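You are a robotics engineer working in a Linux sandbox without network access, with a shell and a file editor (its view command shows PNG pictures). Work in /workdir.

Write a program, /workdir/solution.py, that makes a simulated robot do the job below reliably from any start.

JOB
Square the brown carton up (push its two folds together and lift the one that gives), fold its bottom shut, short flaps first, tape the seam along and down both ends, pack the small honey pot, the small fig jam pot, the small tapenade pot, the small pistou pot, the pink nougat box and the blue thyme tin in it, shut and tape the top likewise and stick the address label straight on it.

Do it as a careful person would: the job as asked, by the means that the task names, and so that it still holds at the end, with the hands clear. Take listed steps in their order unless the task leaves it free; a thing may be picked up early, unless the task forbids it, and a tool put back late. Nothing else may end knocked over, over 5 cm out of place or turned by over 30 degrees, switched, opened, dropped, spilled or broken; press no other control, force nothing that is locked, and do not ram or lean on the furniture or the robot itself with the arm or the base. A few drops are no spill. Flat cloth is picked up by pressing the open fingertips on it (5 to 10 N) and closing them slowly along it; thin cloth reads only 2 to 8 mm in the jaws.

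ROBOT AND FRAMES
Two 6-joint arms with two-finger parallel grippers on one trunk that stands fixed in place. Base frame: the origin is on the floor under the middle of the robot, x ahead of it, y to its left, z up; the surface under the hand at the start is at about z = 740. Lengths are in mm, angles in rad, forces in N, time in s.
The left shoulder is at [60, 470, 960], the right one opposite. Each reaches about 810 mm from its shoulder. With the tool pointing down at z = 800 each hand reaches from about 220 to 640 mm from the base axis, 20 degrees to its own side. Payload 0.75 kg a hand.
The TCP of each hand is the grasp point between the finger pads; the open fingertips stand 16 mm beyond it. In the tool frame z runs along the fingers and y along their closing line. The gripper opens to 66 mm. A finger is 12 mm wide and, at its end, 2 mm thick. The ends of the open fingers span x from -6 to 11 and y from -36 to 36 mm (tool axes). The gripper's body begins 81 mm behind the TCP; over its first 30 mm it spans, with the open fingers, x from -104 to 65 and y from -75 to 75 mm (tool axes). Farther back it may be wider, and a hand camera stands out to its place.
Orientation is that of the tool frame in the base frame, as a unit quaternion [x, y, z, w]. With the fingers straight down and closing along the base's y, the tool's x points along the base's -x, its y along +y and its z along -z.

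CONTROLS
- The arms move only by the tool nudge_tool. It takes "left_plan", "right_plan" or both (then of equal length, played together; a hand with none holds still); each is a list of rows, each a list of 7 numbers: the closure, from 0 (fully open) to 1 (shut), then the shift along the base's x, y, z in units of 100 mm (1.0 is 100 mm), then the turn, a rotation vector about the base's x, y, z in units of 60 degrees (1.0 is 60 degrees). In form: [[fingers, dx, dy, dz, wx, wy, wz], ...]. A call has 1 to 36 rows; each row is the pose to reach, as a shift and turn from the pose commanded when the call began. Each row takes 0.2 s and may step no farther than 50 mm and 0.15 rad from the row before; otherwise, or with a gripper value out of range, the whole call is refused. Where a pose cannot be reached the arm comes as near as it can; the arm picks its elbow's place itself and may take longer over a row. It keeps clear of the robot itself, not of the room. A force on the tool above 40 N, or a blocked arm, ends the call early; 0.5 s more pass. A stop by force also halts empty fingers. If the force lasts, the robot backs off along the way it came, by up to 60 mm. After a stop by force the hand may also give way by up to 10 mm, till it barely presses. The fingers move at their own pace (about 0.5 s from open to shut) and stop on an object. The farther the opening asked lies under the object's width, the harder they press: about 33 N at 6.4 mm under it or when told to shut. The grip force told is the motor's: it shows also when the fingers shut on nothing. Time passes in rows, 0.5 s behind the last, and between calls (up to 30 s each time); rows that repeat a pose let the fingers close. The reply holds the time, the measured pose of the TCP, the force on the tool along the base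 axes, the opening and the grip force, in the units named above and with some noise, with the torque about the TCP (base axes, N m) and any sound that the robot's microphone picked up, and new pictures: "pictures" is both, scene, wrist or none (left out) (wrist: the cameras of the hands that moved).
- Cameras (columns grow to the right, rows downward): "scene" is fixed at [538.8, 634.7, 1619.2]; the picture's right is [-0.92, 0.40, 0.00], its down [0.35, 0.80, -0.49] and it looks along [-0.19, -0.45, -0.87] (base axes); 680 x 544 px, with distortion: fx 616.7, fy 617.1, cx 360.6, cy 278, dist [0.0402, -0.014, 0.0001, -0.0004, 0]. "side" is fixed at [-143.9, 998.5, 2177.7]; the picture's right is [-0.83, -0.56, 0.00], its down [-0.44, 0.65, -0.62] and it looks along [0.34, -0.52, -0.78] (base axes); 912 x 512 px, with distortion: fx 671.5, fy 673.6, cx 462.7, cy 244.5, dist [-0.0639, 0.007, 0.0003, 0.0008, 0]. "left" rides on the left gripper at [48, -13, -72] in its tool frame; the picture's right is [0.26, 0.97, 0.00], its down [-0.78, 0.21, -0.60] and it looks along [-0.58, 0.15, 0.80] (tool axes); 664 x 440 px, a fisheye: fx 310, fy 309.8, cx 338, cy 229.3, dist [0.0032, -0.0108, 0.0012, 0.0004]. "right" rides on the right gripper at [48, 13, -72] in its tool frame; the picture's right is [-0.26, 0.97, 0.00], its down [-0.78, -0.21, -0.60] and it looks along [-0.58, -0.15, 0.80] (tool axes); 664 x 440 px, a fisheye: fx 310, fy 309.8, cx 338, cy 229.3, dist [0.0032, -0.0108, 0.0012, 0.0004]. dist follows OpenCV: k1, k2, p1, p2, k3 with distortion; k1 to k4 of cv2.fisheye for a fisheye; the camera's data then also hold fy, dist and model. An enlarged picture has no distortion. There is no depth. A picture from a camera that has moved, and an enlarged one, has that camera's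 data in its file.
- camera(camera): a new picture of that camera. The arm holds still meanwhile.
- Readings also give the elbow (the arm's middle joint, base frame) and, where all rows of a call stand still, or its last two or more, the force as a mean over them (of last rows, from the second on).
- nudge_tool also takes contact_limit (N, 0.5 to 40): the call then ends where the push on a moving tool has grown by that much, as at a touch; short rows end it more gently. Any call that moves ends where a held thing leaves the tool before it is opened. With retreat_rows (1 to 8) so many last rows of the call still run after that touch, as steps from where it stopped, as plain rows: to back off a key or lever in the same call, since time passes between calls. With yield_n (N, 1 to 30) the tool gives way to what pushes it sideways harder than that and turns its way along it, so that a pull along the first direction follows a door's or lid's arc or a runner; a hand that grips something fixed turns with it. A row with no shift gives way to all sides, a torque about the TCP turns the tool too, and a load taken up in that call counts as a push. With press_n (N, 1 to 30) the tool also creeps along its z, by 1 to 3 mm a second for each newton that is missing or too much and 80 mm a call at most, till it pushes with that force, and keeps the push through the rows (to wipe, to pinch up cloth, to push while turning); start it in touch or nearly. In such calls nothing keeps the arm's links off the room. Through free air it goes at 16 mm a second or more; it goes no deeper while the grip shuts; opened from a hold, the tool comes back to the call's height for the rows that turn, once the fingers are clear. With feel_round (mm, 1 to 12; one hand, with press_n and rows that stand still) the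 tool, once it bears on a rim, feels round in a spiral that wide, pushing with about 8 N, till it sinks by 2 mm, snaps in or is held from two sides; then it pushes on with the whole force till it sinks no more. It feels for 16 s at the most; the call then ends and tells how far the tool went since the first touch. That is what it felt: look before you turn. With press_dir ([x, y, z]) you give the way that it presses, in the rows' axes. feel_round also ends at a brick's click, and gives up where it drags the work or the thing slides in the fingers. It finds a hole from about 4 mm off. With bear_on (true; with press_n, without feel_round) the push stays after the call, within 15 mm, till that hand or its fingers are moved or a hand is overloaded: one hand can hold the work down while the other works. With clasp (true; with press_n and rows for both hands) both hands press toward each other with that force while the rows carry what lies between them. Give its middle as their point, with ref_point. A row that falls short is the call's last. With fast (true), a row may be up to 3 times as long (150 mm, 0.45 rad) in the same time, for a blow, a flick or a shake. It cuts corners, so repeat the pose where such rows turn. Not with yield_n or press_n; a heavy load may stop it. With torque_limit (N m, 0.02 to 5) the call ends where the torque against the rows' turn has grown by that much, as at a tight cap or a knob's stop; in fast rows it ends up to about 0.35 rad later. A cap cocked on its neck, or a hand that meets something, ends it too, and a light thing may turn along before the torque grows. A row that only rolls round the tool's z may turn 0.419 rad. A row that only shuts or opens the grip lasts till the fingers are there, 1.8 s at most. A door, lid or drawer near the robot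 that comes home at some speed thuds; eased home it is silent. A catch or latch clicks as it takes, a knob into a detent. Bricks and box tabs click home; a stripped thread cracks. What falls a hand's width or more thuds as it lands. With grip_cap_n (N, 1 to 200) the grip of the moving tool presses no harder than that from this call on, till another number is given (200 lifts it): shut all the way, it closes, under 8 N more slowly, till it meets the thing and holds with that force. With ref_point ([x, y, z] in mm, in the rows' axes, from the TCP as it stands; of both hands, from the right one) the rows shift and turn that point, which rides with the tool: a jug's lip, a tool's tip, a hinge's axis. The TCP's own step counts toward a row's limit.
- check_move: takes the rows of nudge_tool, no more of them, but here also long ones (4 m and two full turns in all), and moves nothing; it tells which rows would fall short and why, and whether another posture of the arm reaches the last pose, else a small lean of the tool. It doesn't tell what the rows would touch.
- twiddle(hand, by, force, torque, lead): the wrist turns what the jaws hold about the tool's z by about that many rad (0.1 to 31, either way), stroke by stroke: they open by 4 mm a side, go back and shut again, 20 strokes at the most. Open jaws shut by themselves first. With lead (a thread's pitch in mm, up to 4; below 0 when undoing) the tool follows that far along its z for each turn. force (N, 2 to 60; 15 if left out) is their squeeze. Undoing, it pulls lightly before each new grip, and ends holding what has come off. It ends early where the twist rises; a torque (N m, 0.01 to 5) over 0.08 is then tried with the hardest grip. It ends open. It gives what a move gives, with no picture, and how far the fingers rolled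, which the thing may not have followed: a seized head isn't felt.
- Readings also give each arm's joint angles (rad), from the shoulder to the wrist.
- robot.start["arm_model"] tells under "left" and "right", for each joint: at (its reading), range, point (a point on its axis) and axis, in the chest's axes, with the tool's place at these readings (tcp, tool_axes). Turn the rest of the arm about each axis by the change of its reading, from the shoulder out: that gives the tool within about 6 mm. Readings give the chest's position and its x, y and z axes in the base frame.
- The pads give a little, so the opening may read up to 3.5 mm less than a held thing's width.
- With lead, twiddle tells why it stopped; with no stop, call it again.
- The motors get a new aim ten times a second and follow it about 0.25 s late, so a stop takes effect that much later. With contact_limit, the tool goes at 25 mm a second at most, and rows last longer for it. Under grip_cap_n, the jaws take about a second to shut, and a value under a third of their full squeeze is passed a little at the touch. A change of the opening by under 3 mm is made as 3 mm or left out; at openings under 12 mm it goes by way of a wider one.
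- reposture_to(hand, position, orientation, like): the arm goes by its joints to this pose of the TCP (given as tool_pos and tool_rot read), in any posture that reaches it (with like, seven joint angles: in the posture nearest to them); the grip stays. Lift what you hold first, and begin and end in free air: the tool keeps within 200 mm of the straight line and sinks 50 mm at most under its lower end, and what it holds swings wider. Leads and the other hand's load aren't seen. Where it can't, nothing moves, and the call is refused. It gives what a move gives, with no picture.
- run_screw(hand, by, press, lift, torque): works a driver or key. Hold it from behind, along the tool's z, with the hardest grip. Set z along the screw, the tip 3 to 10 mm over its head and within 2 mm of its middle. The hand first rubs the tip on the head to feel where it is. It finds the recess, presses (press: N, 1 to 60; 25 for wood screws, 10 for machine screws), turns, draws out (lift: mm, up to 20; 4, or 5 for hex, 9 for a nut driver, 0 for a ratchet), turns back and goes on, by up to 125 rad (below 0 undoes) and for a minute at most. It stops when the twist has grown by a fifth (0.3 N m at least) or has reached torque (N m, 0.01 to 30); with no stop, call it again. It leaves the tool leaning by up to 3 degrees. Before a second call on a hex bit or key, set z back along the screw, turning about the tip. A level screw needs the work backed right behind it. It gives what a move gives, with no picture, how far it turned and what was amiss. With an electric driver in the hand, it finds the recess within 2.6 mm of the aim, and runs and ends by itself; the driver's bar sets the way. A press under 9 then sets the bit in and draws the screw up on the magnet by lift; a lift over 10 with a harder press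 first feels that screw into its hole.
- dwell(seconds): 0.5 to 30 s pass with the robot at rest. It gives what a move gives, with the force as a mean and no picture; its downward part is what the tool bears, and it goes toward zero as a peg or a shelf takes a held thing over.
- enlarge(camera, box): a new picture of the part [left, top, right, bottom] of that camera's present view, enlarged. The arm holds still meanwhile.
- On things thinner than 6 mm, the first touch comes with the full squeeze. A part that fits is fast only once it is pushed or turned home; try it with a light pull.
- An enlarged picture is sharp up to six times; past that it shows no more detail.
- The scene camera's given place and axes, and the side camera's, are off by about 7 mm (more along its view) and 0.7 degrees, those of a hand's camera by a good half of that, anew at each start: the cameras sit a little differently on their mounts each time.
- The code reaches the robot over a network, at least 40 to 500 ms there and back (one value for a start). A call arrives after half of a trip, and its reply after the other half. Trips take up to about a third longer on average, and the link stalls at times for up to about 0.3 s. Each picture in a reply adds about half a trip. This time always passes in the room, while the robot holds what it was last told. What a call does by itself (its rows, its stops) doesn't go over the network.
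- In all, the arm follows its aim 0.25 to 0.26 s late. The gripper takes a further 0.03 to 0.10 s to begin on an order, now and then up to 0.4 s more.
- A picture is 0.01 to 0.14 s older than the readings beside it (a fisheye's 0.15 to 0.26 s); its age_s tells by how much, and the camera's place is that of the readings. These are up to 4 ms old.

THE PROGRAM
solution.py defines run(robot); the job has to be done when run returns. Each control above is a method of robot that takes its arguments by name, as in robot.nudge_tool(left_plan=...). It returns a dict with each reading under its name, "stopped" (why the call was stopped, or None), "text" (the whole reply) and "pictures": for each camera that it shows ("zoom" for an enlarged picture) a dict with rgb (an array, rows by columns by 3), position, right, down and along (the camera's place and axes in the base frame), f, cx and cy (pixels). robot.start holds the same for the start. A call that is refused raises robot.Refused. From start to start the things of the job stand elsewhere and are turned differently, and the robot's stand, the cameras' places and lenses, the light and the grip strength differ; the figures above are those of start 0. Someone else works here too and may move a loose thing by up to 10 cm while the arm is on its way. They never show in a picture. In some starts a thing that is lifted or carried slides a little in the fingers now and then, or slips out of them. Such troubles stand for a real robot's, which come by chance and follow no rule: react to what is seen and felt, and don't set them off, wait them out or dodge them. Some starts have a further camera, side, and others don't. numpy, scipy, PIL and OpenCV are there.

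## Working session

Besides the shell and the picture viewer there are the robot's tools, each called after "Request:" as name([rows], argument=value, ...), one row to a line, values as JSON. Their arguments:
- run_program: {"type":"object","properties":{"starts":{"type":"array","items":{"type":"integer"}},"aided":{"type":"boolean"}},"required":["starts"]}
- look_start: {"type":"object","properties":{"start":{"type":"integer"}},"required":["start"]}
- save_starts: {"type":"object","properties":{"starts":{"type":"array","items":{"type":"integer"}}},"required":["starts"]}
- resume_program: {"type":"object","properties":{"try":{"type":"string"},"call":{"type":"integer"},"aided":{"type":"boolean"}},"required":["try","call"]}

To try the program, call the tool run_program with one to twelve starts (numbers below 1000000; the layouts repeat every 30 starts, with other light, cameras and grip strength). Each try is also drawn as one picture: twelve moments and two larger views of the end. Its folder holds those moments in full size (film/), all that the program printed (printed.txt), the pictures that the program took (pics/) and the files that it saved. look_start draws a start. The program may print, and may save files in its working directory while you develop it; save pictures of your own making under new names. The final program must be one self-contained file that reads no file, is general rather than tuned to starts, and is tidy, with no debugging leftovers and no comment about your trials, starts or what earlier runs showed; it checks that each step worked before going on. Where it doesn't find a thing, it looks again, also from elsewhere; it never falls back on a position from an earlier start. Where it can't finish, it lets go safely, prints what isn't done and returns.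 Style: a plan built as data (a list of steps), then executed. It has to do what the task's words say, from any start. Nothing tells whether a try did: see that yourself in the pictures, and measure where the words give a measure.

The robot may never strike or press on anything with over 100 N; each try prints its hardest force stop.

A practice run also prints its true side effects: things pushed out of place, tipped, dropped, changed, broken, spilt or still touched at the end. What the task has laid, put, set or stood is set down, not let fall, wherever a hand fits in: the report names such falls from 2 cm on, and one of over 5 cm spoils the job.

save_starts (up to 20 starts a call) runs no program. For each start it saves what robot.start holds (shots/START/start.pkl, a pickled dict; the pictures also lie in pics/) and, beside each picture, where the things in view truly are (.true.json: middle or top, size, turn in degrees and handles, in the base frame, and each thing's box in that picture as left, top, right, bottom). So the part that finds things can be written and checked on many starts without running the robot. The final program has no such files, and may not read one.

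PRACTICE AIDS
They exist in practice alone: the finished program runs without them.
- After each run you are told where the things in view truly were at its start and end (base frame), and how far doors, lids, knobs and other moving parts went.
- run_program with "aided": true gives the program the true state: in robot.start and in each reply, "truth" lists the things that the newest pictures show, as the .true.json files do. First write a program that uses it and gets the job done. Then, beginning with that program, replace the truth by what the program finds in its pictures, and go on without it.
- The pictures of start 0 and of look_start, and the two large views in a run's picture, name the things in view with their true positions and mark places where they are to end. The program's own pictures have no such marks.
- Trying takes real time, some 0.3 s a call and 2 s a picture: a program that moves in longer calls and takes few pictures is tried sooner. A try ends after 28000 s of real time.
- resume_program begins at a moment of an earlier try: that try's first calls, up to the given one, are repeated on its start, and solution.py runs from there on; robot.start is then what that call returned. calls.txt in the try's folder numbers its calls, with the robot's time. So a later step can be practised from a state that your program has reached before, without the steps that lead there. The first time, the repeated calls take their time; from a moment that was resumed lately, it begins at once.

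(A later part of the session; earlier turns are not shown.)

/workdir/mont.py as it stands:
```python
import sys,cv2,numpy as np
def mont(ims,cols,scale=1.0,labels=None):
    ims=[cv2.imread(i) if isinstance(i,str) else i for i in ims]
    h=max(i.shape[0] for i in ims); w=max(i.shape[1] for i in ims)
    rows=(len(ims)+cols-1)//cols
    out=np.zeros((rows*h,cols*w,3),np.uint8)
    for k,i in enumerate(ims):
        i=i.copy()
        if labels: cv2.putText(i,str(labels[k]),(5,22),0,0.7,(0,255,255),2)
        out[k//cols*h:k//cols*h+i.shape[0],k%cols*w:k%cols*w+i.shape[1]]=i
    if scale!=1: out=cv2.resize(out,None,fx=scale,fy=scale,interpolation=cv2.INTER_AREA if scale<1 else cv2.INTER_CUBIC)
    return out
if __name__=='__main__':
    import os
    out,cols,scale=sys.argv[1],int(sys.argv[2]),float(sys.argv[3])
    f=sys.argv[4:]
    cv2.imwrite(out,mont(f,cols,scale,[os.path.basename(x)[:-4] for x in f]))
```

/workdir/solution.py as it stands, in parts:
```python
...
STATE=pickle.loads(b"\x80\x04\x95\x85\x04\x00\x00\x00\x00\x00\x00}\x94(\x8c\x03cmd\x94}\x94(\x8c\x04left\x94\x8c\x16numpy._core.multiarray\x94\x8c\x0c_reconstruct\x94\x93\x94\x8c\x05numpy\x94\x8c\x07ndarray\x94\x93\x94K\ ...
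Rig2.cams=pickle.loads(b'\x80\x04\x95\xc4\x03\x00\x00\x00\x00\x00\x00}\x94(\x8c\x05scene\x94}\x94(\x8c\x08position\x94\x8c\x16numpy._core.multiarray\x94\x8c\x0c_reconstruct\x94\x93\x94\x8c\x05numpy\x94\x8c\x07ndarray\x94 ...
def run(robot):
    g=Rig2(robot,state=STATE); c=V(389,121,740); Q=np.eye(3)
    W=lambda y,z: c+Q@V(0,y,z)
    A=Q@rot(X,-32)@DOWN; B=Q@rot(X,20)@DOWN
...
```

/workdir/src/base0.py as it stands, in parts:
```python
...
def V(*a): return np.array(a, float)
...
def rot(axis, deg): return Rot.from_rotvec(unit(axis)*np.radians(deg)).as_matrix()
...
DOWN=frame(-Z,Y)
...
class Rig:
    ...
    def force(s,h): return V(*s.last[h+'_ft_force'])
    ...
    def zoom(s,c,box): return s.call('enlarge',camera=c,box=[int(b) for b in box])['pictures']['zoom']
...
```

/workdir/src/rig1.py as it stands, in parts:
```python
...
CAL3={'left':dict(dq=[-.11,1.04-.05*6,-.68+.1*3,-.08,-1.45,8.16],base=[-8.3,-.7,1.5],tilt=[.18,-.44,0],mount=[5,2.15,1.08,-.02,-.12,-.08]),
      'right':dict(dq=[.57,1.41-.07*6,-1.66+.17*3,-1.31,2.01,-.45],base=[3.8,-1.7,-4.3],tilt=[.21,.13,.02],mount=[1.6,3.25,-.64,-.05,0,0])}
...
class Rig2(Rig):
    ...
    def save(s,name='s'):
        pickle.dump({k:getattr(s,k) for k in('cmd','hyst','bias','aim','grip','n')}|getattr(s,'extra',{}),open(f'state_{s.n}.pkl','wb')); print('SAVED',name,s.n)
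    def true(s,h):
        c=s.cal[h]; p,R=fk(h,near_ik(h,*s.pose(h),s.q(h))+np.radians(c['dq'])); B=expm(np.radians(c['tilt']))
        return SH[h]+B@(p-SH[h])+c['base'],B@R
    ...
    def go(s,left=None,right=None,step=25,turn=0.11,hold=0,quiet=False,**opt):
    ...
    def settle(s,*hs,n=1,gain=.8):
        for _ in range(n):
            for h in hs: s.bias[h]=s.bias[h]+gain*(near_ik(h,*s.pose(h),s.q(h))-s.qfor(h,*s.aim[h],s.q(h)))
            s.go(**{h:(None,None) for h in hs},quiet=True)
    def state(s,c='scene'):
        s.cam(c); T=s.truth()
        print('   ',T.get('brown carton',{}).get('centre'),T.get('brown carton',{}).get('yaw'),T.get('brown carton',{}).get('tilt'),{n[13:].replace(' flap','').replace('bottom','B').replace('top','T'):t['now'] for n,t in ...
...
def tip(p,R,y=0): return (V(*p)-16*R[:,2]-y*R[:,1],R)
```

```bash
cd /workdir; cat src/base0.py; cat src/rig1.py; cat mk.sh; cat mv.py; cat dev.py
```

```text
import numpy as np, cv2, pickle, json
from scipy.spatial.transform import Rotation as Rot
np.set_printoptions(precision=1, suppress=True, linewidth=200)
SIDES = ('left', 'right')
def V(*a): return np.array(a, float)
def unit(v): v=np.asarray(v,float); return v/np.linalg.norm(v)
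def rot(axis, deg): return Rot.from_rotvec(unit(axis)*np.radians(deg)).as_matrix()
def rotvec(R): return Rot.from_matrix(R).as_rotvec()
X,Y,Z=np.eye(3)
def frame(z, y):
    z=unit(z); y=unit(np.asarray(y,float)-z*np.dot(z,y)); return np.column_stack([np.cross(y,z),y,z])
DOWN=frame(-Z,Y)
def Ry(a): c,s=np.cos(a),np.sin(a); return np.array([[c,0,s],[0,1,0],[-s,0,c]])
def Rz(a): c,s=np.cos(a),np.sin(a); return np.array([[c,-s,0],[s,c,0],[0,0,1]])
SH={'left':V(60,470,960),'right':V(60,-470,960)}
SG={'left':-1,'right':1}
LIM=np.array([[-3.054,3.054],[-1.815,1.2217],[0.035,3.106],[-3.054,3.054],[-1.8326,2.199],[-3.054,3.054]])
def fk(side,q):
    s=SG[side]; R=Rz(s*q[0])@Ry(q[1]); p=SH[side]+R@V(59.55,0,300)
    R=R@Ry(q[2]); p=p+R@V(0,0,300); R=R@Rz(s*q[3])@Ry(q[4])@Rz(s*q[5])
    return p+R@V(0,0,199.7),R
def ik(side,p,R,flip=False):
    s=SG[side]; w=p-199.7*R[:,2]-SH[side]; az=np.arctan2(w[1],w[0]); r=np.hypot(w[0],w[1]); d=np.linalg.norm(w)
    a=np.hypot(59.55,300); b=300; off=np.arctan2(59.55,300)
    c=(d*d-a*a-b*b)/(2*a*b)
    if abs(c)>1: return None
    e=np.arccos(c); q2=np.arctan2(r,w[2])-np.arctan2(b*np.sin(e),a+b*np.cos(e))-off; q3=e+off
    M=(Rz(az)@Ry(q2+q3)).T@R
    q5=np.arccos(np.clip(M[2,2],-1,1)); q4=np.arctan2(M[1,2],M[0,2]); q6=np.arctan2(M[2,1],-M[2,0])
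    if flip: q5=-q5; q4=(q4+2*np.pi)%(2*np.pi)-np.pi; q6=(q6+2*np.pi)%(2*np.pi)-np.pi
    return V(s*az,q2,q3,s*q4,q5,s*q6)
class Rig:
    def __init__(s,robot,cmd=None,grip=None):
        s.robot=robot; s.last=dict(robot.start); s.n=0
        s.cmd=cmd or {h:s.pose(h) for h in SIDES}
        s.grip=grip or {h:0.0 for h in SIDES}
    def pose(s,h): return V(*s.last[h+'_tool_pos']),Rot.from_quat(s.last[h+'_tool_rot']).as_matrix()
    def force(s,h): return V(*s.last[h+'_ft_force'])
    def q(s,h): return np.delete(V(*s.last[h+'_joint angles']),2)
    def call(s,name,**k):
        r=getattr(s.robot,name)(**k); s.n+=1; s.last.update(r); return r
    def move(s,left=None,right=None,step=30,turn=0.12,hold=0,quiet=False,**opt):
        """waypoints (p,R[,grip]); both lists of the same length"""
        ways={h:(w if isinstance(w,list) else [w]) for h,w in (('left',left),('right',right)) if w is not None}
        rows={h:[] for h in ways}; cur={h:(*s.cmd[h],s.grip[h]) for h in ways}
        for k in range(max(len(w) for w in ways.values())):
            tg={}
            for h,w in ways.items():
                t=w[min(k,len(w)-1)]
                tg[h]=(cur[h][0] if t[0] is None else V(*t[0]),cur[h][1] if t[1] is None else t[1],t[2] if len(t)>2 else cur[h][2])
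            n=max(1,int(np.ceil(max(max(np.linalg.norm(tg[h][0]-cur[h][0])/step,np.linalg.norm(rotvec(tg[h][1]@cur[h][1].T))/turn) for h in ways))))
            for h in ways:
                w=rotvec(tg[h][1]@cur[h][1].T)
                for i in range(1,n+1): rows[h].append((cur[h][0]+(tg[h][0]-cur[h][0])*i/n,Rot.from_rotvec(w*i/n).as_matrix()@cur[h][1],tg[h][2]))
            cur=tg
        for h in ways: rows[h]+=[rows[h][-1]]*hold
        N=len(next(iter(rows.values())))
        for a in range(0,N,36):
            plan={h+'_plan':[[float(g),*((p-s.cmd[h][0])/100).tolist(),*(rotvec(R@s.cmd[h][1].T)/np.radians(60)).tolist()] for p,R,g in rows[h][a:a+36]] for h in ways}
            r=s.call('nudge_tool',**plan,**opt)
            for h in ways: p,R,g=rows[h][a:a+36][-1]; s.cmd[h]=(p,R); s.grip[h]=g
            if not quiet:
                for h in ways:
                    p,R=s.pose(h)
                    print(f'#{s.n} t={r["clock"]:.1f} {h} cmd',s.cmd[h][0],'err',p-s.cmd[h][0],np.degrees(rotvec(R@s.cmd[h][1].T)),'F',s.force(h),'gap',r[h+'_finger_gap'],r[h+'_grasp_force'])
            extra=[l for l in r['text'].split('\n') if not l.startswith(('clock','left_','right_','chest','left joints','right joints'))]
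            if extra: print('   ',extra)
            if r['stopped']:
                print('   STOPPED',r['stopped'])
                for h in ways: s.cmd[h]=s.pose(h)
                break
        return r
    def cam(s,c): return s.call('camera',camera=c)['pictures'][c]
    def zoom(s,c,box): return s.call('enlarge',camera=c,box=[int(b) for b in box])['pictures']['zoom']
    def truth(s): return {t['name']:t for t in (s.last['truth']['things'] if isinstance(s.last['truth'],dict) else s.last['truth'])}
def project(pic,P):
    d=np.atleast_2d(P)-V(*pic['position']); c=d@np.array([pic['right'],pic['down'],pic['along']]).T
    k=pic.get('dist'); 
    if pic.get('model')=='fisheye':
        r=np.hypot(c[:,0],c[:,1]); t=np.arctan2(r,c[:,2]); t2=t*t; m=t*(1+t2*(k[0]+t2*(k[1]+t2*(k[2]+t2*k[3]))))/np.maximum(r,1e-9); x,y=c[:,0]*m,c[:,1]*m
    else:
        x,y=c[:,0]/c[:,2],c[:,1]/c[:,2]
        if k is not None:
            r2=x*x+y*y; m=1+r2*(k[0]+r2*(k[1]+r2*k[4])); x,y=x*m+2*k[2]*x*y+k[3]*(r2+2*x*x),y*m+k[2]*(r2+2*y*y)+2*k[3]*x*y
    return np.column_stack([pic['f']*x+pic['cx'],pic.get('fy',pic['f'])*y+pic['cy']])
FRIC=np.radians([.25,.68,.5,.25,.1,.2])
CAL3={'left':dict(dq=[-.11,1.04-.05*6,-.68+.1*3,-.08,-1.45,8.16],base=[-8.3,-.7,1.5],tilt=[.18,-.44,0],mount=[5,2.15,1.08,-.02,-.12,-.08]),
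      'right':dict(dq=[.57,1.41-.07*6,-1.66+.17*3,-1.31,2.01,-.45],base=[3.8,-1.7,-4.3],tilt=[.21,.13,.02],mount=[1.6,3.25,-.64,-.05,0,0])}
def expm(w): return Rot.from_rotvec(w).as_matrix()
def near_ik(h,p,R,ref):
    c=[q for q in (ik(h,p,R),ik(h,p,R,True)) if q is not None]
    if not c: raise ValueError(f'{h} cannot reach {p}')
    return min(c,key=lambda q:np.abs(q-ref)[3:].sum())
class Rig2(Rig):
    def __init__(s,robot,cal=CAL3,state=None):
        Rig.__init__(s,robot); s.cal=cal
        s.cmd={h:(s.cmd[h][0],DOWN) for h in SIDES}
        s.hyst={h:np.zeros(6) for h in SIDES}; s.bias={h:np.zeros(6) for h in SIDES}
        if state: s.__dict__.update(state)
        else: s.aim={h:s.true(h) for h in SIDES}
    def save(s,name='s'):
        pickle.dump({k:getattr(s,k) for k in('cmd','hyst','bias','aim','grip','n')}|getattr(s,'extra',{}),open(f'state_{s.n}.pkl','wb')); print('SAVED',name,s.n)
    def true(s,h):
        c=s.cal[h]; p,R=fk(h,near_ik(h,*s.pose(h),s.q(h))+np.radians(c['dq'])); B=expm(np.radians(c['tilt']))
        return SH[h]+B@(p-SH[h])+c['base'],B@R
    def qfor(s,h,p,R,ref):
        c=s.cal[h]; B=expm(np.radians(c['tilt']))
        return near_ik(h,SH[h]+B.T@(p-c['base']-SH[h]),B.T@R,ref)-np.radians(c['dq'])
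    def go(s,left=None,right=None,step=25,turn=0.11,hold=0,quiet=False,**opt):
        ways={h:(w if isinstance(w,list) else [w]) for h,w in (('left',left),('right',right)) if w is not None}
        rows={h:[] for h in ways}; cur={h:(*s.aim[h],s.grip[h]) for h in ways}
        for k in range(max(len(w) for w in ways.values())):
            tg={}
            for h,w in ways.items():
                t=w[min(k,len(w)-1)]
                tg[h]=(cur[h][0] if t[0] is None else V(*t[0]),cur[h][1] if t[1] is None else t[1],t[2] if len(t)>2 else cur[h][2])
            n=max(1,int(np.ceil(max(max(np.linalg.norm(tg[h][0]-cur[h][0])/step,np.linalg.norm(rotvec(tg[h][1]@cur[h][1].T))/turn) for h in ways))))
            for h in ways:
                w=rotvec(tg[h][1]@cur[h][1].T)
                for i in range(1,n+1): rows[h].append((cur[h][0]+(tg[h][0]-cur[h][0])*i/n,expm(w*i/n)@cur[h][1],tg[h][2]))
            cur=tg
        out={}
        for h in ways:
            rows[h]+=[rows[h][-1]]*hold; q=s.qfor(h,*s.aim[h],s.q(h)); out[h]=[]
            for p,R,g in rows[h]:
                q1=s.qfor(h,p,R,q); s.hyst[h]=np.clip(s.hyst[h]+(q1-q)/np.radians(.5),-1,1)
                if abs(q1-q).max()>.5: print('JUMP',h,p,np.round(q1,2).tolist())
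                q=q1
                if ((q<LIM[:,0])|(q>LIM[:,1])).any(): print('LIMIT',h,p,np.round(q,2).tolist())
                out[h].append((*fk(h,q+FRIC*s.hyst[h]-s.bias[h]),g))
        r=s.move(**out,step=49.5,turn=.149,quiet=True,**opt)
        for h in ways:
            s.aim[h]=s.true(h) if r['stopped'] else cur[h][:2]
            if not quiet: s.tell(h)
        return r
    def tell(s,h):
        p,R=s.true(h); print(f'#{s.n} t{s.last["clock"]:.0f} {h[0]} at',p,'err',p-s.aim[h][0],np.degrees(rotvec(R@s.aim[h][1].T)),'F',s.force(h),'gap',s.last[h+'_finger_gap'],s.last[h+'_grasp_force'])
    def settle(s,*hs,n=1,gain=.8):
        for _ in range(n):
            for h in hs: s.bias[h]=s.bias[h]+gain*(near_ik(h,*s.pose(h),s.q(h))-s.qfor(h,*s.aim[h],s.q(h)))
            s.go(**{h:(None,None) for h in hs},quiet=True)
    def state(s,c='scene'):
        s.cam(c); T=s.truth()
        print('   ',T.get('brown carton',{}).get('centre'),T.get('brown carton',{}).get('yaw'),T.get('brown carton',{}).get('tilt'),{n[13:].replace(' flap','').replace('bottom','B').replace('top','T'):t['now'] for n,t in T.items() if 'now' in t}); return T
    def shot(s,c,p,size=200):
        pic=s.robot.start['pictures'][c] if c in s.robot.start.get('pictures',{}) and 'dist' in s.robot.start['pictures'][c] else None
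        if pic is None or c in SIDES: pic=s.cams[c]
        u=project(pic,V(*p))[0]; r=size*pic['f']/np.linalg.norm(V(*p)-pic['position'])
        return s.zoom(c,[u[0]-r,u[1]-r*.56,u[0]+r,u[1]+r*.56])
def tip(p,R,y=0): return (V(*p)-16*R[:,2]-y*R[:,1],R)
#!/bin/bash
# mk.sh exp.py [statefile]
cd /workdir; cat src/base0.py src/vis0.py src/rig1.py > solution.py
python3 - "$2" "${3:-3}" >> solution.py <<'P'
import sys,pickle
print('STATE=None' if not sys.argv[1] else 'STATE=pickle.loads(%r)'%open(sys.argv[1],'rb').read())
s=pickle.load(open(f'shots/{sys.argv[2]}/start.pkl','rb'))
print('Rig2.cams=pickle.loads(%r)'%pickle.dumps({c:{k:v for k,v in s['pictures'][c].items() if k!='rgb'} for c in('scene','side')}))
P
cat "$1" >> solution.py
# usage: mv.py RUN(last|number) cols scale pattern...   -> v/a.png
import sys,glob,os,cv2
from mont import mont
run=sys.argv[1]
d=sorted(glob.glob('runs/*'),key=lambda x:int(os.path.basename(x).split('_')[0]))
d=d[-1] if run=='last' else [x for x in d if int(os.path.basename(x).split('_')[0])==int(run)][0]
f=[]
for p in sys.argv[4:]:
    f+=sorted(glob.glob(f'{d}/pics/{p}.png'))+sorted(glob.glob(f'{d}/{p}.png'))+sorted(glob.glob(f'{d}/{p}.jpg'))
if os.path.exists('v/a.png'): os.remove('v/a.png')
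m=mont(f,int(sys.argv[2]),float(sys.argv[3]),[os.path.basename(x)[:-4] for x in f]); cv2.imwrite('v/a.png',m); print(d,len(f),m.shape)
exec(open('/workdir/src/base0.py').read())
import glob,os
from mont import mont
def rundir(n):
    d=sorted(glob.glob('/workdir/runs/*'),key=lambda x:int(os.path.basename(x).split('_')[0]))
    return d[-1] if n=='last' else [x for x in d if int(os.path.basename(x).split('_')[0])==int(n)][0]
def load(f):
    p=json.load(open(f[:-4]+'.json')); p={k:(np.array(v,float) if isinstance(v,list) else v) for k,v in p.items()}
    p['rgb']=cv2.imread(f)[:,:,::-1].copy(); return p
def draw(img,pic,segs,col=(0,0,255),s=1):
    for a,b in segs:
        P=np.linspace(a,b,12)
        if ((P-pic['position'])@pic['along']).min()<5: continue
        cv2.polylines(img,[np.round(((project(pic,P)+.5)*s-.5)*16).astype(np.int32)],False,col,1,cv2.LINE_AA,4)
def bgr(pic,s=1):
    im=pic['rgb'][:,:,::-1].copy()
    return im if s==1 else cv2.resize(im,None,fx=s,fy=s,interpolation=cv2.INTER_CUBIC)
def loop(P): return [(np.array(P[i],float),np.array(P[(i+1)%len(P)],float)) for i in range(len(P))]
def rect(c,sx,sy,yaw,z):
    R=rot(Z,yaw); return loop([V(c[0],c[1],z)+R@V(a*sx/2,b*sy/2,0) for a,b in((1,1),(1,-1),(-1,-1),(-1,1))])
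def show(ims,cols,scale=1,labels=None,name='a'): cv2.imwrite(f'/workdir/v/{name}.png',mont(ims,cols,scale,labels))
if os.path.exists('/workdir/v/a.png'): os.remove('/workdir/v/a.png')
```

View /workdir/start0/pics/000_scene.png

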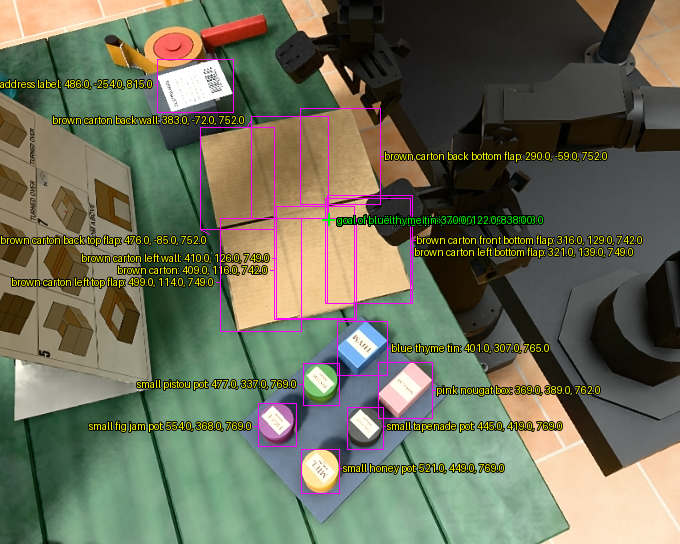

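```bash
cd /workdir; cat exp/e5.py; echo ------; cat exp/e6.py; echo -----; cat shots/3/pics/*scene.true.json 2>/dev/null | head -150; ls shots/3 shots/3/pics; cat cal1.py
```

```text
def run(robot):
    g=Rig2(robot)
    A=rot(X,-15)@DOWN; B=rot(X,15)@DOWN
    g.go(left=(*tip((420,180,800),A),1),right=(*tip((420,-110,800),B),1),quiet=True); g.settle('left','right')
    g.go(left=tip((420,180,740),A),right=tip((420,-110,738),B),step=15,quiet=True)
    g.go(left=tip((360,180,740),A),right=tip((355,-110,738),B),step=10,quiet=True)
    g.go(left=tip((365,180,800),A),right=(*tip((365,-110,800),B),0),quiet=True); T=g.state(); c=V(*T['brown carton']['centre']); c[2]=740; Q=rot(Z,T['brown carton']['yaw']+90)
    W=lambda y,z: c+Q@V(0,y,z)
    A=Q@rot(X,-10)@DOWN; B=Q@rot(X,20)@DOWN
    g.go(left=tip(W(120,30),A),right=tip(W(-310,30),B,-33),quiet=True); g.settle('left','right')
    g.go(left=tip(W(120,-1),A),right=tip(W(-310,-1),B,-33),step=10,quiet=True); g.save()
    for d in (8,16,22):
        g.go(left=tip(W(108-d,-1),A),right=tip(W(-295+d,0),B,-33),step=5)
    g.state()
    for a in (5,10,20,35,50):
        t=np.radians(a); g.go(right=tip(W(-105-190*np.cos(t)+22,190*np.sin(t)),Q@rot(X,20+a*.4)@DOWN,-33),step=8); g.state()
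    g.shot('scene',W(-90,40),300); g.save()
------
def run(robot):
    g=Rig2(robot,state=STATE); c=V(389,121,740); Q=np.eye(3)
    W=lambda y,z: c+Q@V(0,y,z)
    A=Q@rot(X,-32)@DOWN; B=Q@rot(X,20)@DOWN
    g.go(left=tip(W(115,8),A),right=tip(W(-305,12),B,-33),step=5,quiet=True)
    g.go(left=tip(W(112,4),A),right=tip(W(-302,10),B,-33),step=5,quiet=True); g.settle('left','right',n=2); g.tell('left'); g.tell('right')
    for d,zl,zr in ((10,4,10),(24,6,13),(40,11,19)):
        g.go(left=tip(W(106-d,zl)+V(d*.0,0,0),A),right=tip(W(-295+d,zr),B,-33),step=5,hold=4); g.state()
    g.zoom('right',[120,130,330,270]); g.zoom('left',[230,130,440,270])
    for z in (35,55):
        g.go(right=tip(W(-295+d,z),B,-33),step=3,hold=5); g.state()
-----
{"time_s": 0.0, "things": [{"name": "brown carton", "centre": [440.0, 125.0, 742.0], "size": [210.0, 91.0, 4.0], "yaw": -90.0, "tilt": 0, "foot_top_z": [740.0, 743.0], "box": [273, 319, 391, 374]}, {"name": "small honey pot", "centre": [395.0, 328.0, 769.0], "size": [49.0, 49.0, 42.0], "yaw": -179.0, "tilt": 0, "foot_top_z": [748.0, 790.0], "box": [425, 335, 456, 371]}, {"name": "brown carton inside", "top": [400.0, 125.0, 838.0], "size": [198.0, 178.0], "yaw": -90.0}, {"name": "small fig jam pot", "centre": [307.0, 326.0, 769.0], "size": [49.0, 49.0, 42.0], "yaw": -179.0, "tilt": 0, "foot_top_z": [748.0, 790.0], "box": [448, 299, 478, 333]}, {"name": "small tapenade pot", "centre": [393.0, 410.0, 769.0], "size": [49.0, 49.0, 42.0], "yaw": -179.0, "tilt": 0, "foot_top_z": [748.0, 790.0], "box": [469, 357, 503, 395]}, {"name": "small pistou pot", "centre": [305.0, 408.0, 769.0], "size": [49.0, 49.0, 42.0], "yaw": -179.0, "tilt": 0, "foot_top_z": [748.0, 790.0], "box": [490, 319, 523, 355]}, {"name": "pink nougat box", "centre": [392.0, 492.0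, 762.0], "size": [40.0, 70.0, 28.0], "yaw": -179.0, "tilt": 0, "foot_top_z": [748.0, 776.0], "box": [505, 379, 560, 426]}, {"name": "blue thyme tin", "centre": [304.0, 490.0, 765.0], "size": [45.0, 62.0, 34.0], "yaw": -179.0, "tilt": 0, "foot_top_z": [748.0, 782.0], "box": [527, 338, 576, 383]}, {"name": "address label", "centre": [492.0, -265.0, 815.0], "size": [92.0, 110.0, 0.0], "yaw": -90.0, "tilt": 0, "foot_top_z": [814.0, 816.0], "box": [101, 205, 180, 260]}, {"name": "brown carton back bottom flap", "centre": [346.0, -65.0, 752.0], "handles": [[306.0, -99.0, 752.0]], "moves": "turns", "axis": [0.0, -1.0, 0.0], "pivot": [394.0, -65.0, 752.0], "now": 0.0, "shut_open": [90.0, 0.0], "box": [223, 212, 333, 285]}, {"name": "brown carton back wall", "centre": [440.0, -65.0, 752.0], "moves": "turns", "axis": [-1.0, 0.0, 0.0], "pivot": [440.0, -170.0, 750.0], "now": 178.0, "shut_open": [90.0, 0.0], "box": [188, 240, 306, 320]}, {"name": "brown carton left bottom flap", "centre": [350.0, 135.0, 749.0], "handles": [[310.0, 104.0, 750.0]], "moves": "turns", "axis": [0.0, -1.0, 0.03], "pivot": [398.0, 135.0, 749.0], "now": 0.0, "shut_open": [90.0, 0.0], "box": [306, 255, 415, 334]}, {"name": "brown carton front bottom flap", "centre": [346.0, 125.0, 742.0], "handles": [[306.0, 159.0, 742.0]], "moves": "turns", "axis": [0.0, 1.0, 0.0], "pivot": [394.0, 125.0, 742.0], "now": 0.0, "shut_open": [90.0, 0.0], "box": [305, 255, 416, 334]}, {"name": "brown carton left wall", "centre": [440.0, 135.0, 749.0], "moves": "turns", "axis": [-1.0, 0.0, 0.0], "pivot": [440.0, 40.0, 751.0], "now": 2.0, "shut_open": [90.0, 0.0], "box": [277, 286, 390, 371]}, {"name": "preserves board", "centre": [349.0, 409.0, 744.0], "size": [180.0, 250.0, 8.0], "yaw": -179.0, "tilt": 0, "foot_top_z": [740.0,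 748.0], "box": [405, 296, 582, 445]}, {"name": "brown carton back top flap", "centre": [534.0, -65.0, 752.0], "handles": [[574.0, -65.0, 752.0]], "moves": "turns", "axis": [0.0, 1.0, 0.0], "pivot": [486.0, -65.0, 752.0], "now": 0.0, "shut_open": [90.0, 0.0], "box": [153, 271, 274, 359]}]}shots/3:
pics
start.pkl

shots/3/pics:
000_left.json
000_left.png
000_left.true.json
000_right.json
000_right.png
000_right.true.json
000_scene.json
000_scene.png
000_scene.true.json
000_side.json
000_side.png
000_side.true.json
from dev import *
exec(open('src/vis0.py').read())
def carton(th,dims=None,flaps=None):
    # frame: x along the tube (bottom at -x), y along the front wall, z up from the table
    t,Lf,HL,HS,sl,ss=dims if dims is not None else (3.5,97,45.5,42,3,3)
    th=np.radians(th); A=V(0,105,t); B=V(0,-105,t); u=V(0,-np.cos(th),np.sin(th))*190; C=B+u; D=A+u
    out=[]
    for k,(a,b) in enumerate(((A,B),(B,C),(C,D),(D,A))):
        d=unit(b-a); n=np.cross(X,d); w=np.linalg.norm(b-a)/2; H=HS if k%2 else HL
        R=np.column_stack([X,d,n]); c=(a+b)/2+n*t/2
        out.append((c,R,V(H,w,t/2)))
        for s in(-1,1): out.append((c+X*s*(H+Lf/2),R,V(Lf/2,w-(ss if k%2 else sl),t/2)))
    return out
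def put(boxes,p,R): return [(p+R@c,R@r,h) for c,r,h in boxes]
def feats(pic):
    f=cv2.GaussianBlur(pic['rgb'].astype(np.float32),(0,0),0.6); r,g,b=f[...,0],f[...,1],f[...,2]
    return (r-g)/(r+g+20),r
def measure(pic,F,mask,boxes,L):
    I,P,uv,N=outline(pic,boxes)
    h,w=mask.shape; ok=(uv[:,0]>3)&(uv[:,0]<w-4)&(uv[:,1]>3)&(uv[:,1]<h-4); I,P,uv,N=I[ok],P[ok],uv[ok],N[ok]
    c=profile(F[0],uv,N,L+4); r=profile(F[1],uv,N,L+4); m=profile(1-mask.astype(np.float32),uv,N,L+4)
    n=2*L+1; ins=c[:,0:n]; out=c[:,8:8+n]
    sc=np.minimum(ins-0.0,0.06)+np.minimum(-out,0.06)+ (r[:,3:3+n]-r[:,5:5+n])/600
    sc[(ins<0.02)|(out>0.0)|(m[:,0:n]<1)|(m[:,8:8+n]<1)|(r[:,0:n]<70)]=-1
    k=sc.argmax(1); ok=sc.max(1)>0.05; i=np.arange(len(k))
    gr=np.maximum(r[:,:-2]-r[:,2:],0); win=k[:,None]+3+np.arange(-2,3); gw=gr[i[:,None],win]**2
    off=(gw*(win-3-L)).sum(1)/(gw.sum(1)+1e-6)
    ok&=gw.sum(1)>200
    return I[ok],P[ok],(uv+N*off[:,None])[ok],N[ok]
if __name__=='__main__':
    L=pickle.load(open('runs/006_start3/log.pkl','rb'))
    Fs=[f for f in sorted(glob.glob('runs/006_start3/pics/*.png')) if not os.path.basename(f).startswith('000')]
    mk=lambda dims: put(carton(2,dims),V(440,125,740),np.eye(3))
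    dims=V(3.5,97,45.5,42,3,3); pics=[load(f) for f in Fs]; FF=[feats(p) for p in pics]; D=np.zeros((len(pics),6)); M=[None]*len(pics)
    masks={h:np.load(f'v/mask_{h}.npy') for h in SIDES}
    def res(i,d,b): I,P,uv,N=M[i]; return ((project(shifted(pics[i],d),world(b,I,P))-uv)*N).sum(1)
    for it,Lr in enumerate((40,25,12,6,4,4,3)):
        b=mk(dims)
        for i,p in enumerate(pics):
            M[i]=measure(shifted(p,D[i]),FF[i],masks[L[i]['h']],b,Lr)
            D[i]=least_squares(lambda d:np.r_[res(i,d,b),d[:3]/30,d[3:]/10],D[i],loss='soft_l1',f_scale=Lr/10).x
        if it>=3:
            # dims by Schur complement
            H=np.zeros((6,6)); g=np.zeros(6); bs=[mk(dims+0.1*e) for e in np.eye(6)]
            for i in range(len(pics)):
                r=res(i,D[i],b); w=1/np.sqrt(1+(r/.4)**2); J=np.array([(res(i,D[i]+e*.01,b)-r)/.01 for e in np.eye(6)]).T*w[:,None]; K=np.array([(res(i,D[i],x)-r)/.1 for x in bs]).T*w[:,None]
                Pm=np.eye(len(r))-J@np.linalg.solve(J.T@J+1e-3*np.eye(6),J.T); H+=K.T@Pm@K; g+=K.T@Pm@(r*w)
            H+=np.diag([1e6,1e-3,1e6,1e6,1e-3,1e-3]); dims=dims-np.linalg.solve(H,g); print(dims)
    b=mk(dims); out=[]
    for i,p in enumerate(pics):
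        r=res(i,D[i],b); J=np.array([(res(i,D[i]+e*.01,b)-r)/.01 for e in np.eye(6)]).T; Hs=J.T@J
        sd=np.sqrt(np.diag(np.linalg.inv(Hs+1e-4*np.eye(6))))*.5; R=L[i]['pose'][1]
        out.append(dict(L[i],d=D[i],H=Hs,pic={k:v for k,v in p.items() if k!='rgb'},M=M[i],W=world(b,*M[i][:2])))
        if i%4==0: print(L[i]['h'][0],len(r),'%.2f'%np.median(abs(r)),'base',D[i],'tool',D[i][:3]@R,D[i][3:]@R,'sd',sd[:3].max().round(1),'q',L[i]['q'])
    pickle.dump(out,open('v/cal3.pkl','wb'))
```

```bash
cd /workdir
cat > exp/e7.py <<'E'
def tp(g,h,y):
    p,R=g.true(h); return p+16*R[:,2]+y*R[:,1]
def run(robot):
    g=Rig2(robot,state=STATE); c=V(389,121,740); Q=np.eye(3)
    W=lambda y,z: c+Q@V(0,y,z)
    A=Q@rot(X,-14)@DOWN; B=Q@rot(X,16)@DOWN
    g.go(left=tip(W(120,30),A),right=tip(W(-308,30),B,-33),quiet=True)
    g.go(left=(*tip(W(115,30),A,33),0),quiet=True); g.settle('left','right')
    def P(): print('  tips',tp(g,'left',33)-c,g.force('left'),tp(g,'right',-33)-c,g.force('right'))
    for z in (8,3,-2,-7):
        g.go(left=tip(W(115,z),A,33),right=tip(W(-306,z),B,-33),step=5,quiet=True); P()
    g.go(left=tip(W(113,4),A,33),right=tip(W(-303,10),B,-33),step=5,quiet=True); P()
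    for i in range(2): g.settle('left','right'); P()
    g.save()
    g.zoom('right',[60,100,400,320]); g.zoom('left',[260,100,600,320])
    for d in (4,12,20):
        g.go(left=tip(W(105-d,4),A,33),right=tip(W(-295+d,10),B,-33),step=3,hold=2,quiet=True); P()
    g.state(); g.zoom('right',[60,100,400,320]); g.zoom('left',[260,100,600,320])
    for d,z in ((20,25),(28,30),(36,35)):
        g.go(left=tip(W(105-d,4),A,33),right=tip(W(-295+d,z),B,-33),step=3,hold=2,quiet=True); P(); g.state()
E
./mk.sh exp/e7.py runs/011_start3/state_9.pkl
```

```text
(no output)
```

Request:
resume_program(try="runs/011_start3", call=9, aided=true)

```text
start 3: the program ran to its end; ended at 45 s after 24 calls; force stops 0; side effects: pc carton is still touched; pc carton left is still touched; picture: runs/014_start3/film.png
truly, at the start (base frame, mm): brown carton middle [440.0, 125.0, 742.0], turned -90.0 degrees; small honey pot middle [395.0, 328.0, 769.0], turned -179.0 degrees; brown carton inside top [400.0, 125.0, 838.0], turned -90.0 degrees; small fig jam pot middle [307.0, 326.0, 769.0], turned -179.0 degrees; small tapenade pot middle [393.0, 410.0, 769.0], turned -179.0 degrees; small pistou pot middle [305.0, 408.0, 769.0], turned -179.0 degrees; pink nougat box middle [392.0, 492.0, 762.0], turned -179.0 degrees; blue thyme tin middle [304.0, 490.0, 765.0], turned -179.0 degrees; address label middle [492.0, -265.0, 815.0], turned -90.0 degrees; brown carton back bottom flap middle [346.0, -65.0, 752.0], turned to 0.0 degrees (shut 90.0, open 0.0); brown carton back wall middle [440.0, -65.0, 752.0], turned to 178.0 degrees (shut 90.0, open 0.0); brown carton left bottom flap middle [350.0, 135.0, 749.0], turned to 0.0 degrees (shut 90.0, open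 0.0); brown carton front bottom flap middle [346.0, 125.0, 742.0], turned to 0.0 degrees (shut 90.0, open 0.0); brown carton left wall middle [440.0, 135.0, 749.0], turned to 2.0 degrees (shut 90.0, open 0.0); preserves board middle [349.0, 409.0, 744.0], turned -179.0 degrees; brown carton back top flap middle [534.0, -65.0, 752.0], turned to 0.0 degrees (shut 90.0, open 0.0)
truly, at the end (base frame, mm): brown carton middle [392.0, 91.0, 742.0], turned -90.0 degrees; small honey pot middle [395.0, 328.0, 769.0], turned -179.0 degrees; brown carton inside top [352.0, 91.0, 838.0], turned -90.0 degrees; small fig jam pot middle [307.0, 326.0, 769.0], turned -179.0 degrees; small tapenade pot middle [393.0, 410.0, 769.0], turned -179.0 degrees; small pistou pot middle [305.0, 408.0, 769.0], turned -179.0 degrees; pink nougat box middle [392.0, 492.0, 762.0], turned -179.0 degrees; blue thyme tin middle [304.0, 490.0, 765.0], turned -179.0 degrees; address label middle [492.0, -265.0, 815.0], turned -90.0 degrees; brown carton back wall middle [392.0, -99.0, 752.0], turned to 178.0 degrees (shut 90.0, open 0.0); brown carton left wall middle [392.0, 101.0, 749.0], turned to 2.0 degrees (shut 90.0, open 0.0); brown carton back bottom flap middle [298.0, -99.0, 752.0], turned to 0.0 degrees (shut 90.0, open 0.0); brown carton back top flap middle [485.0, -99.0, 752.0], turned to 0.0 degrees (shut 90.0, open 0.0); brown carton left bottom flap middle [302.0, 101.0, 749.0], turned to 0.0 degrees (shut 90.0, open 0.0); brown carton left top flap middle [482.0, 101.0, 749.0], turned to 0.0 degrees (shut 90.0, open 0.0); brown carton front bottom flap middle [298.0, 91.0, 742.0], turned to 0.0 degrees (shut 90.0, open 0.0)
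truly, parts that move: brown carton back bottom flap turns from 90 (shut) to 0 (open) degrees: 0 at the start, 0 to 0 on the way, 0 at the end; brown carton back wall turns from 90 (shut) to 0 (open) degrees: 178 at the start, 178 to 178 on the way, 178 at the end; brown carton left bottom flap turns from 90 (shut) to 0 (open) degrees: 0 at the start, 0 to 0 on the way, 0 at the end; brown carton front bottom flap turns from 90 (shut) to 0 (open) degrees: 0 at the start, 0 to 0 on the way, 0 at the end; brown carton left wall turns from 90 (shut) to 0 (open) degrees: 2 at the start, 2 to 2 on the way, 2 at the end; brown carton back top flap turns from 90 (shut) to 0 (open) degrees: 0 at the start, 0 to 0 on the way, 0 at the end; brown carton right bottom flap turns from 90 (shut) to 0 (open) degrees: -0 at the start, -0 to -0 on the way, -0 at the end; brown carton left top flap turns from 90 (shut) to 0 (open) degrees: 0 at the start, 0 to 0 on the way, 0 at the end
  tips [  0.1 112.6   9.2] [-3.6  2.2  4.1] [   1.7 -302.9   10.4] [-0.3 -1.6  3.2]
  tips [  0.4 112.7   4.7] [-4.3  1.6  2.8] [   1.7 -302.6    5.2] [-1.  -0.3  3.6]
  tips [  1.  112.4   0.8] [-3.7  3.4  6.7] [   1.2 -302.2    0.1] [-0.6 -0.3  3.2]
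  tips [  1.2 112.4   0.7] [-8.3  6.5 17.5] [   0.4 -303.4   -5.7] [-3.2 -3.3  2.2]
  tips [  0.7 112.9   3.7] [-0.6  1.2 -4.9] [  -0.7 -303.8    9.6] [ 1.5 -0.2 -5.5]
  tips [  3.1 110.6   7. ] [ 4.  -1.3 -4.5] [  -0.5 -302.4   10.9] [ 0.2 -1.5 -5.1]
  tips [  3.1 110.2   7. ] [ 6.6 -3.8 -3.6] [  -0.3 -302.1   11.1] [-0.2 -0.3 -3.6]
SAVED s 19
  tips [ -1.1 103.7   3.4] [-6.4  6.   2.2] [  -1.1 -293.     7.8] [-5.5 -5.8  3.4]
  tips [-0.3 98.6  3.3] [-6.1  6.6  5.2] [  -0.8 -283.8    8.6] [-5.1 -4.7  2.2]
  tips [ 0.4 88.7  3.1] [-6.1  6.7  4.4] [  -0.7 -275.1    8.6] [-6.  -5.1  2.1]
    [391.0, 106.0, 742.0] -90.0 0 {'back wall': 178.0, 'left wall': 2.0, 'right B': -0.0, 'back B': 0.0, 'back T': 0.0, 'left B': 0.0, 'left T': 0.0}
  tips [ 0.5 88.2  3.3] [-3.9  5.2  3.6] [  -0.9 -274.2   22.4] [-0.2 -0.5 -5.1]
    [391.0, 105.0, 742.0] -90.0 0 {'back wall': 178.0, 'left wall': 2.0, 'right B': -0.0, 'back B': 0.0, 'back T': 0.0, 'left B': 0.0, 'left T': 0.0}
  tips [ 1.1 81.6  3. ] [-5.4  6.4  4.5] [  -0.1 -266.3   28.4] [-1.6 -2.6 -2.3]
    [391.0, 99.0, 742.0] -90.0 0 {'back wall': 178.0, 'left wall': 2.0, 'right B': -0.0, 'back B': 0.0, 'back T': 0.0, 'left B': 0.0, 'left T': 0.0}
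  tips [ 1.1 74.1  3.1] [-6.2  7.1  5.3] [   1.4 -257.2   37. ] [-5.4 -6.1  1. ]
    [392.0, 91.0, 742.0] -90.0 0 {'back wall': 178.0, 'left wall': 2.0, 'back B': 0.0, 'right B': -0.0, 'back T': 0.0, 'left B': 0.0, 'left T': 0.0}
```

```bash
cd /workdir; ls runs/014_start3/pics | tail -12; python3 mv.py last 2 0.8 '*zoom*'
```

```text
032_scene.json
032_scene.png
033_zoom.json
033_zoom.png
034_zoom.json
034_zoom.png
036_scene.json
036_scene.png
038_scene.json
038_scene.png
040_scene.json
040_scene.png
runs/014_start3 4 (1062, 1062, 3)
```

View /workdir/v/a.png

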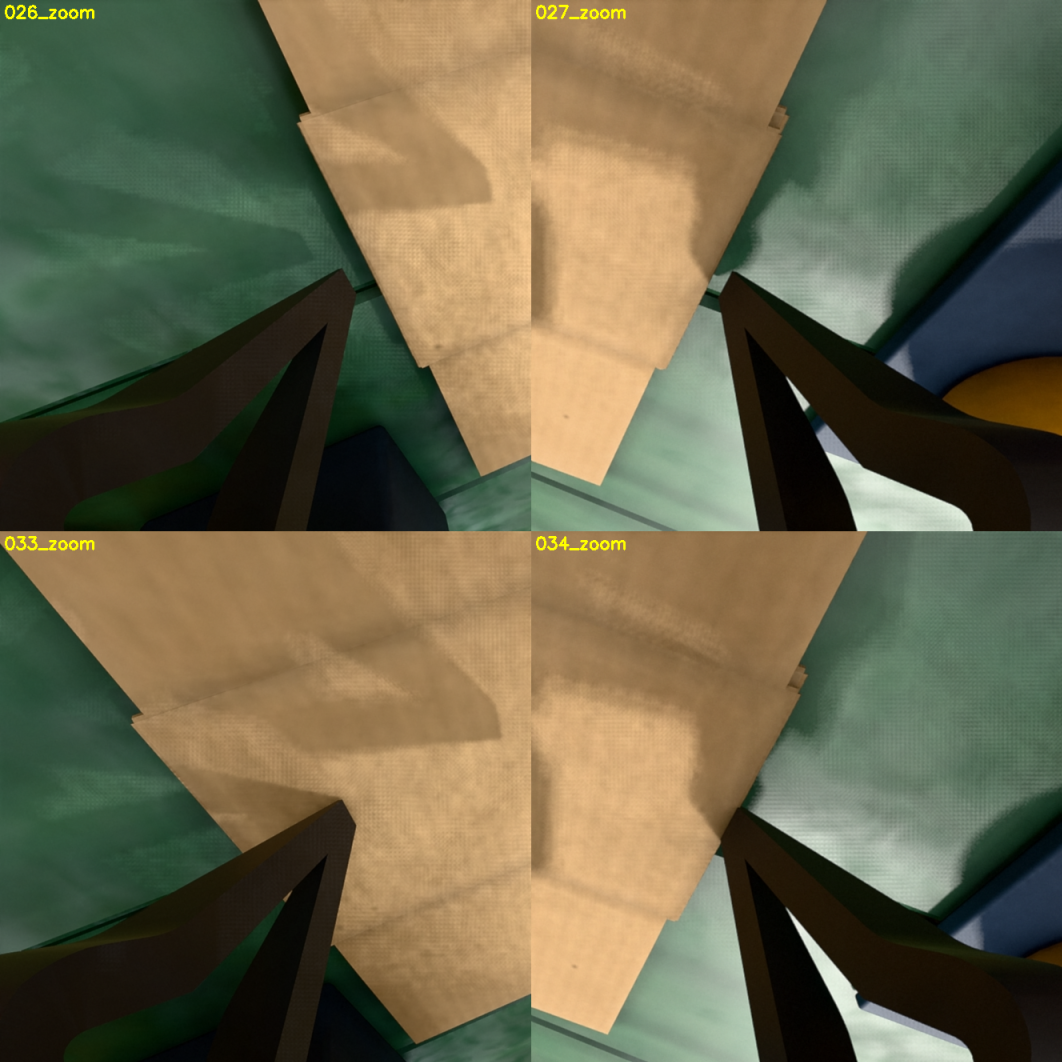

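```bash
cd /workdir
cat > exp/e7.py <<'E'
def tp(g,h,y):
    p,R=g.true(h); return p+16*R[:,2]+y*R[:,1]
def run(robot):
    g=Rig2(robot,state=STATE); c=V(389,121,740); Q=np.eye(3)
    W=lambda y,z: c+Q@V(0,y,z)
    A=Q@rot(X,-14)@DOWN; B=Q@rot(X,16)@DOWN
    def P(): print('  tips',tp(g,'left',33)-c,g.force('left'),tp(g,'right',-33)-c,g.force('right'))
    for z in (-5,-12,-18):
        g.go(right=tip(W(-306,z),B,-33),step=5,quiet=True); P()
    z0=tp(g,'right',-33)[2]-740
    g.go(left=tip(W(113,1),A,33),right=tip(W(-303,10+z0),B,-33),step=5,quiet=True); P()
    for d in (4,12,20):
        g.go(left=tip(W(105-d,4),A,33),right=tip(W(-295+d,11+z0),B,-33),step=3,hold=2,quiet=True); P()
    g.state(); g.zoom('right',[160,130,330,270]); g.zoom('left',[340,130,510,270])
    for d,z in ((20,25),(28,30),(36,35)):
        g.go(left=tip(W(105-d,4),A,33),right=tip(W(-295+d,z+z0),B,-33),step=3,hold=2,quiet=True); P(); g.state()
E
./mk.sh exp/e7.py runs/014_start3/state_19.pkl 2>&1 | tail -1; ls runs/014_start3; tail -32 runs/014_start3/calls.txt | cut -c1-100
```

```text
calls.txt
film
film.png
pics
printed.txt
solution.py
state_19.pkl
2 4.6 s nudge_tool
3 6.6 s nudge_tool
4 8.9 s nudge_tool
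5 10.4 s nudge_tool
6 10.7 s camera
7 12.6 s nudge_tool
8 13.7 s nudge_tool
9 15.4 s nudge_tool
10 16.7 s nudge_tool
11 18.0 s nudge_tool
12 19.1 s nudge_tool
13 21.0 s nudge_tool
14 22.1 s nudge_tool
15 23.2 s nudge_tool
16 24.3 s nudge_tool
17 26.0 s nudge_tool
18 27.1 s nudge_tool
19 28.2 s nudge_tool
20 28.6 s enlarge
21 29.2 s enlarge
22 31.5 s nudge_tool
23 33.4 s nudge_tool
24 35.3 s nudge_tool
25 35.7 s camera
26 36.2 s enlarge
27 36.8 s enlarge
28 39.4 s nudge_tool
29 39.8 s camera
30 42.1 s nudge_tool
31 42.5 s camera
32 44.7 s nudge_tool
33 45.1 s camera
```

Request:
resume_program(try="runs/014_start3", call=19, aided=true)

```text
start 3: the program ran to its end; ended at 51 s after 16 calls; force stops 0; side effects: pc carton is still touched; pc carton right is still touched; pc carton left is still touched; picture: runs/015_start3/film.png
truly, at the start (base frame, mm): brown carton middle [440.0, 125.0, 742.0], turned -90.0 degrees; small honey pot middle [395.0, 328.0, 769.0], turned -179.0 degrees; brown carton inside top [400.0, 125.0, 838.0], turned -90.0 degrees; small fig jam pot middle [307.0, 326.0, 769.0], turned -179.0 degrees; small tapenade pot middle [393.0, 410.0, 769.0], turned -179.0 degrees; small pistou pot middle [305.0, 408.0, 769.0], turned -179.0 degrees; pink nougat box middle [392.0, 492.0, 762.0], turned -179.0 degrees; blue thyme tin middle [304.0, 490.0, 765.0], turned -179.0 degrees; address label middle [492.0, -265.0, 815.0], turned -90.0 degrees; brown carton back bottom flap middle [346.0, -65.0, 752.0], turned to 0.0 degrees (shut 90.0, open 0.0); brown carton back wall middle [440.0, -65.0, 752.0], turned to 178.0 degrees (shut 90.0, open 0.0); brown carton left bottom flap middle [350.0, 135.0, 749.0],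 turned to 0.0 degrees (shut 90.0, open 0.0); brown carton front bottom flap middle [346.0, 125.0, 742.0], turned to 0.0 degrees (shut 90.0, open 0.0); brown carton left wall middle [440.0, 135.0, 749.0], turned to 2.0 degrees (shut 90.0, open 0.0); preserves board middle [349.0, 409.0, 744.0], turned -179.0 degrees; brown carton back top flap middle [534.0, -65.0, 752.0], turned to 0.0 degrees (shut 90.0, open 0.0)
truly, at the end (base frame, mm): brown carton middle [398.0, 119.0, 742.0], turned -89.0 degrees; small honey pot middle [395.0, 328.0, 769.0], turned -179.0 degrees; brown carton inside top [358.0, 119.0, 838.0], turned -89.0 degrees; small fig jam pot middle [307.0, 326.0, 769.0], turned -179.0 degrees; small tapenade pot middle [393.0, 410.0, 769.0], turned -179.0 degrees; small pistou pot middle [305.0, 408.0, 769.0], turned -179.0 degrees; pink nougat box middle [392.0, 492.0, 762.0], turned -179.0 degrees; blue thyme tin middle [304.0, 490.0, 765.0], turned -179.0 degrees; address label middle [492.0, -265.0, 815.0], turned -90.0 degrees; brown carton left wall middle [397.0, 130.0, 759.0], turned to 7.9 degrees (shut 90.0, open 0.0); brown carton back wall middle [400.0, -69.0, 772.0], turned to 172.1 degrees (shut 90.0, open 0.0); brown carton left top flap middle [487.0, 131.0, 759.0], turned to 0.0 degrees (shut 90.0, open 0.0); brown carton left bottom flap middle [308.0, 129.0, 759.0], turned to 0.0 degrees (shut 90.0, open 0.0); brown carton right top flap middle [490.0, -79.0, 755.0], turned to -0.0 degrees (shut 90.0, open 0.0); brown carton back top flap middle [494.0, -68.0, 772.0], turned to 0.0 degrees (shut 90.0, open 0.0); brown carton front top flap middle [491.0, 120.0, 742.0], turned to 0.0 degrees (shut 90.0, open 0.0)
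truly, parts that move: brown carton back bottom flap turns from 90 (shut) to 0 (open) degrees: 0 at the start, 0 to 0 on the way, 0 at the end; brown carton back wall turns from 90 (shut) to 0 (open) degrees: 178 at the start, 172.1 to 178 on the way, 172.1 at the end; brown carton left bottom flap turns from 90 (shut) to 0 (open) degrees: 0 at the start, 0 to 0 on the way, 0 at the end; brown carton front bottom flap turns from 90 (shut) to 0 (open) degrees: 0 at the start, 0 to 0 on the way, 0 at the end; brown carton left wall turns from 90 (shut) to 0 (open) degrees: 2 at the start, 2 to 7.9 on the way, 7.9 at the end; brown carton back top flap turns from 90 (shut) to 0 (open) degrees: 0 at the start, 0 to 0 on the way, 0 at the end; brown carton right bottom flap turns from 90 (shut) to 0 (open) degrees: -0 at the start, -0 to -0 on the way, -0 at the end; brown carton left top flap turns from 90 (shut) to 0 (open) degrees: 0 at the start, 0 to 0 on the way, 0 at the end
  tips [  2.8 110.1   6.8] [ 5.5 -4.  -3.9] [  -0.7 -302.5   -3.9] [0.6 1.4 2.7]
  tips [  2.6 110.2   6.8] [ 5.1 -3.3 -2.8] [  -1.  -302.9   -5.9] [-3.7 -2.8 14.8]
  tips [  2.5 110.2   6.9] [ 4.9 -3.7 -2.5] [  -0.8 -302.8   -6.1] [-6.7 -6.6 25.2]
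  tips [  2.2 110.    6.6] [-1.2  0.6  2.2] [  -1.2 -303.7    2.2] [ 0.7 -1.  -4.7]
  tips [ -1.  104.5   4.3] [-6.   6.2  2.9] [  -0.1 -293.4    5.1] [-6.4 -5.9  2.5]
  tips [ -0.6 103.9   3. ] [-10.3  12.    8.9] [   2.  -293.2    1.4] [ -7.8 -12.5   4.5]
  tips [  1.  104.    2.8] [-12.2  18.   13.8] [   4.1 -293.2    1. ] [ -9.4 -17.8   8.1]
    [391.0, 121.0, 742.0] -90.0 0 {'left wall': 2.0, 'back wall': 178.0, 'left T': 0.0, 'left B': 0.0, 'right B': -0.0, 'back T': 0.0, 'front T': 0.0}
  tips [  1.5 103.6   3. ] [-10.1  16.6  13.6] [   5.  -293.2   10.3] [ -0.7 -10.   -5.7]
    [392.0, 121.0, 742.0] -90.0 0 {'left wall': 4.8, 'back wall': 175.2, 'left T': 0.0, 'left B': 0.0, 'right T': -0.0, 'right B': -0.0, 'back T': 0.0}
  tips [  3.9 103.    2.9] [-13.3  22.1  16.5] [   9.2 -293.7   14.8] [ -3.6 -16.   -4.3]
    [395.0, 120.0, 742.0] -90.0 0 {'left wall': 6.1, 'back wall': 173.9, 'left T': 0.0, 'left B': 0.0, 'right T': -0.0, 'back T': 0.0, 'right B': -0.0}
  tips [  5.8 102.3   3.1] [-15.3  27.5  22.3] [  15.  -293.4   20.4] [ -5.9 -23.4   1. ]
    [398.0, 119.0, 742.0] -89.0 0 {'left wall': 7.8, 'back wall': 172.2, 'left T': 0.0, 'left B': 0.0, 'right T': -0.0, 'back T': 0.0, 'right B': -0.0}
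```

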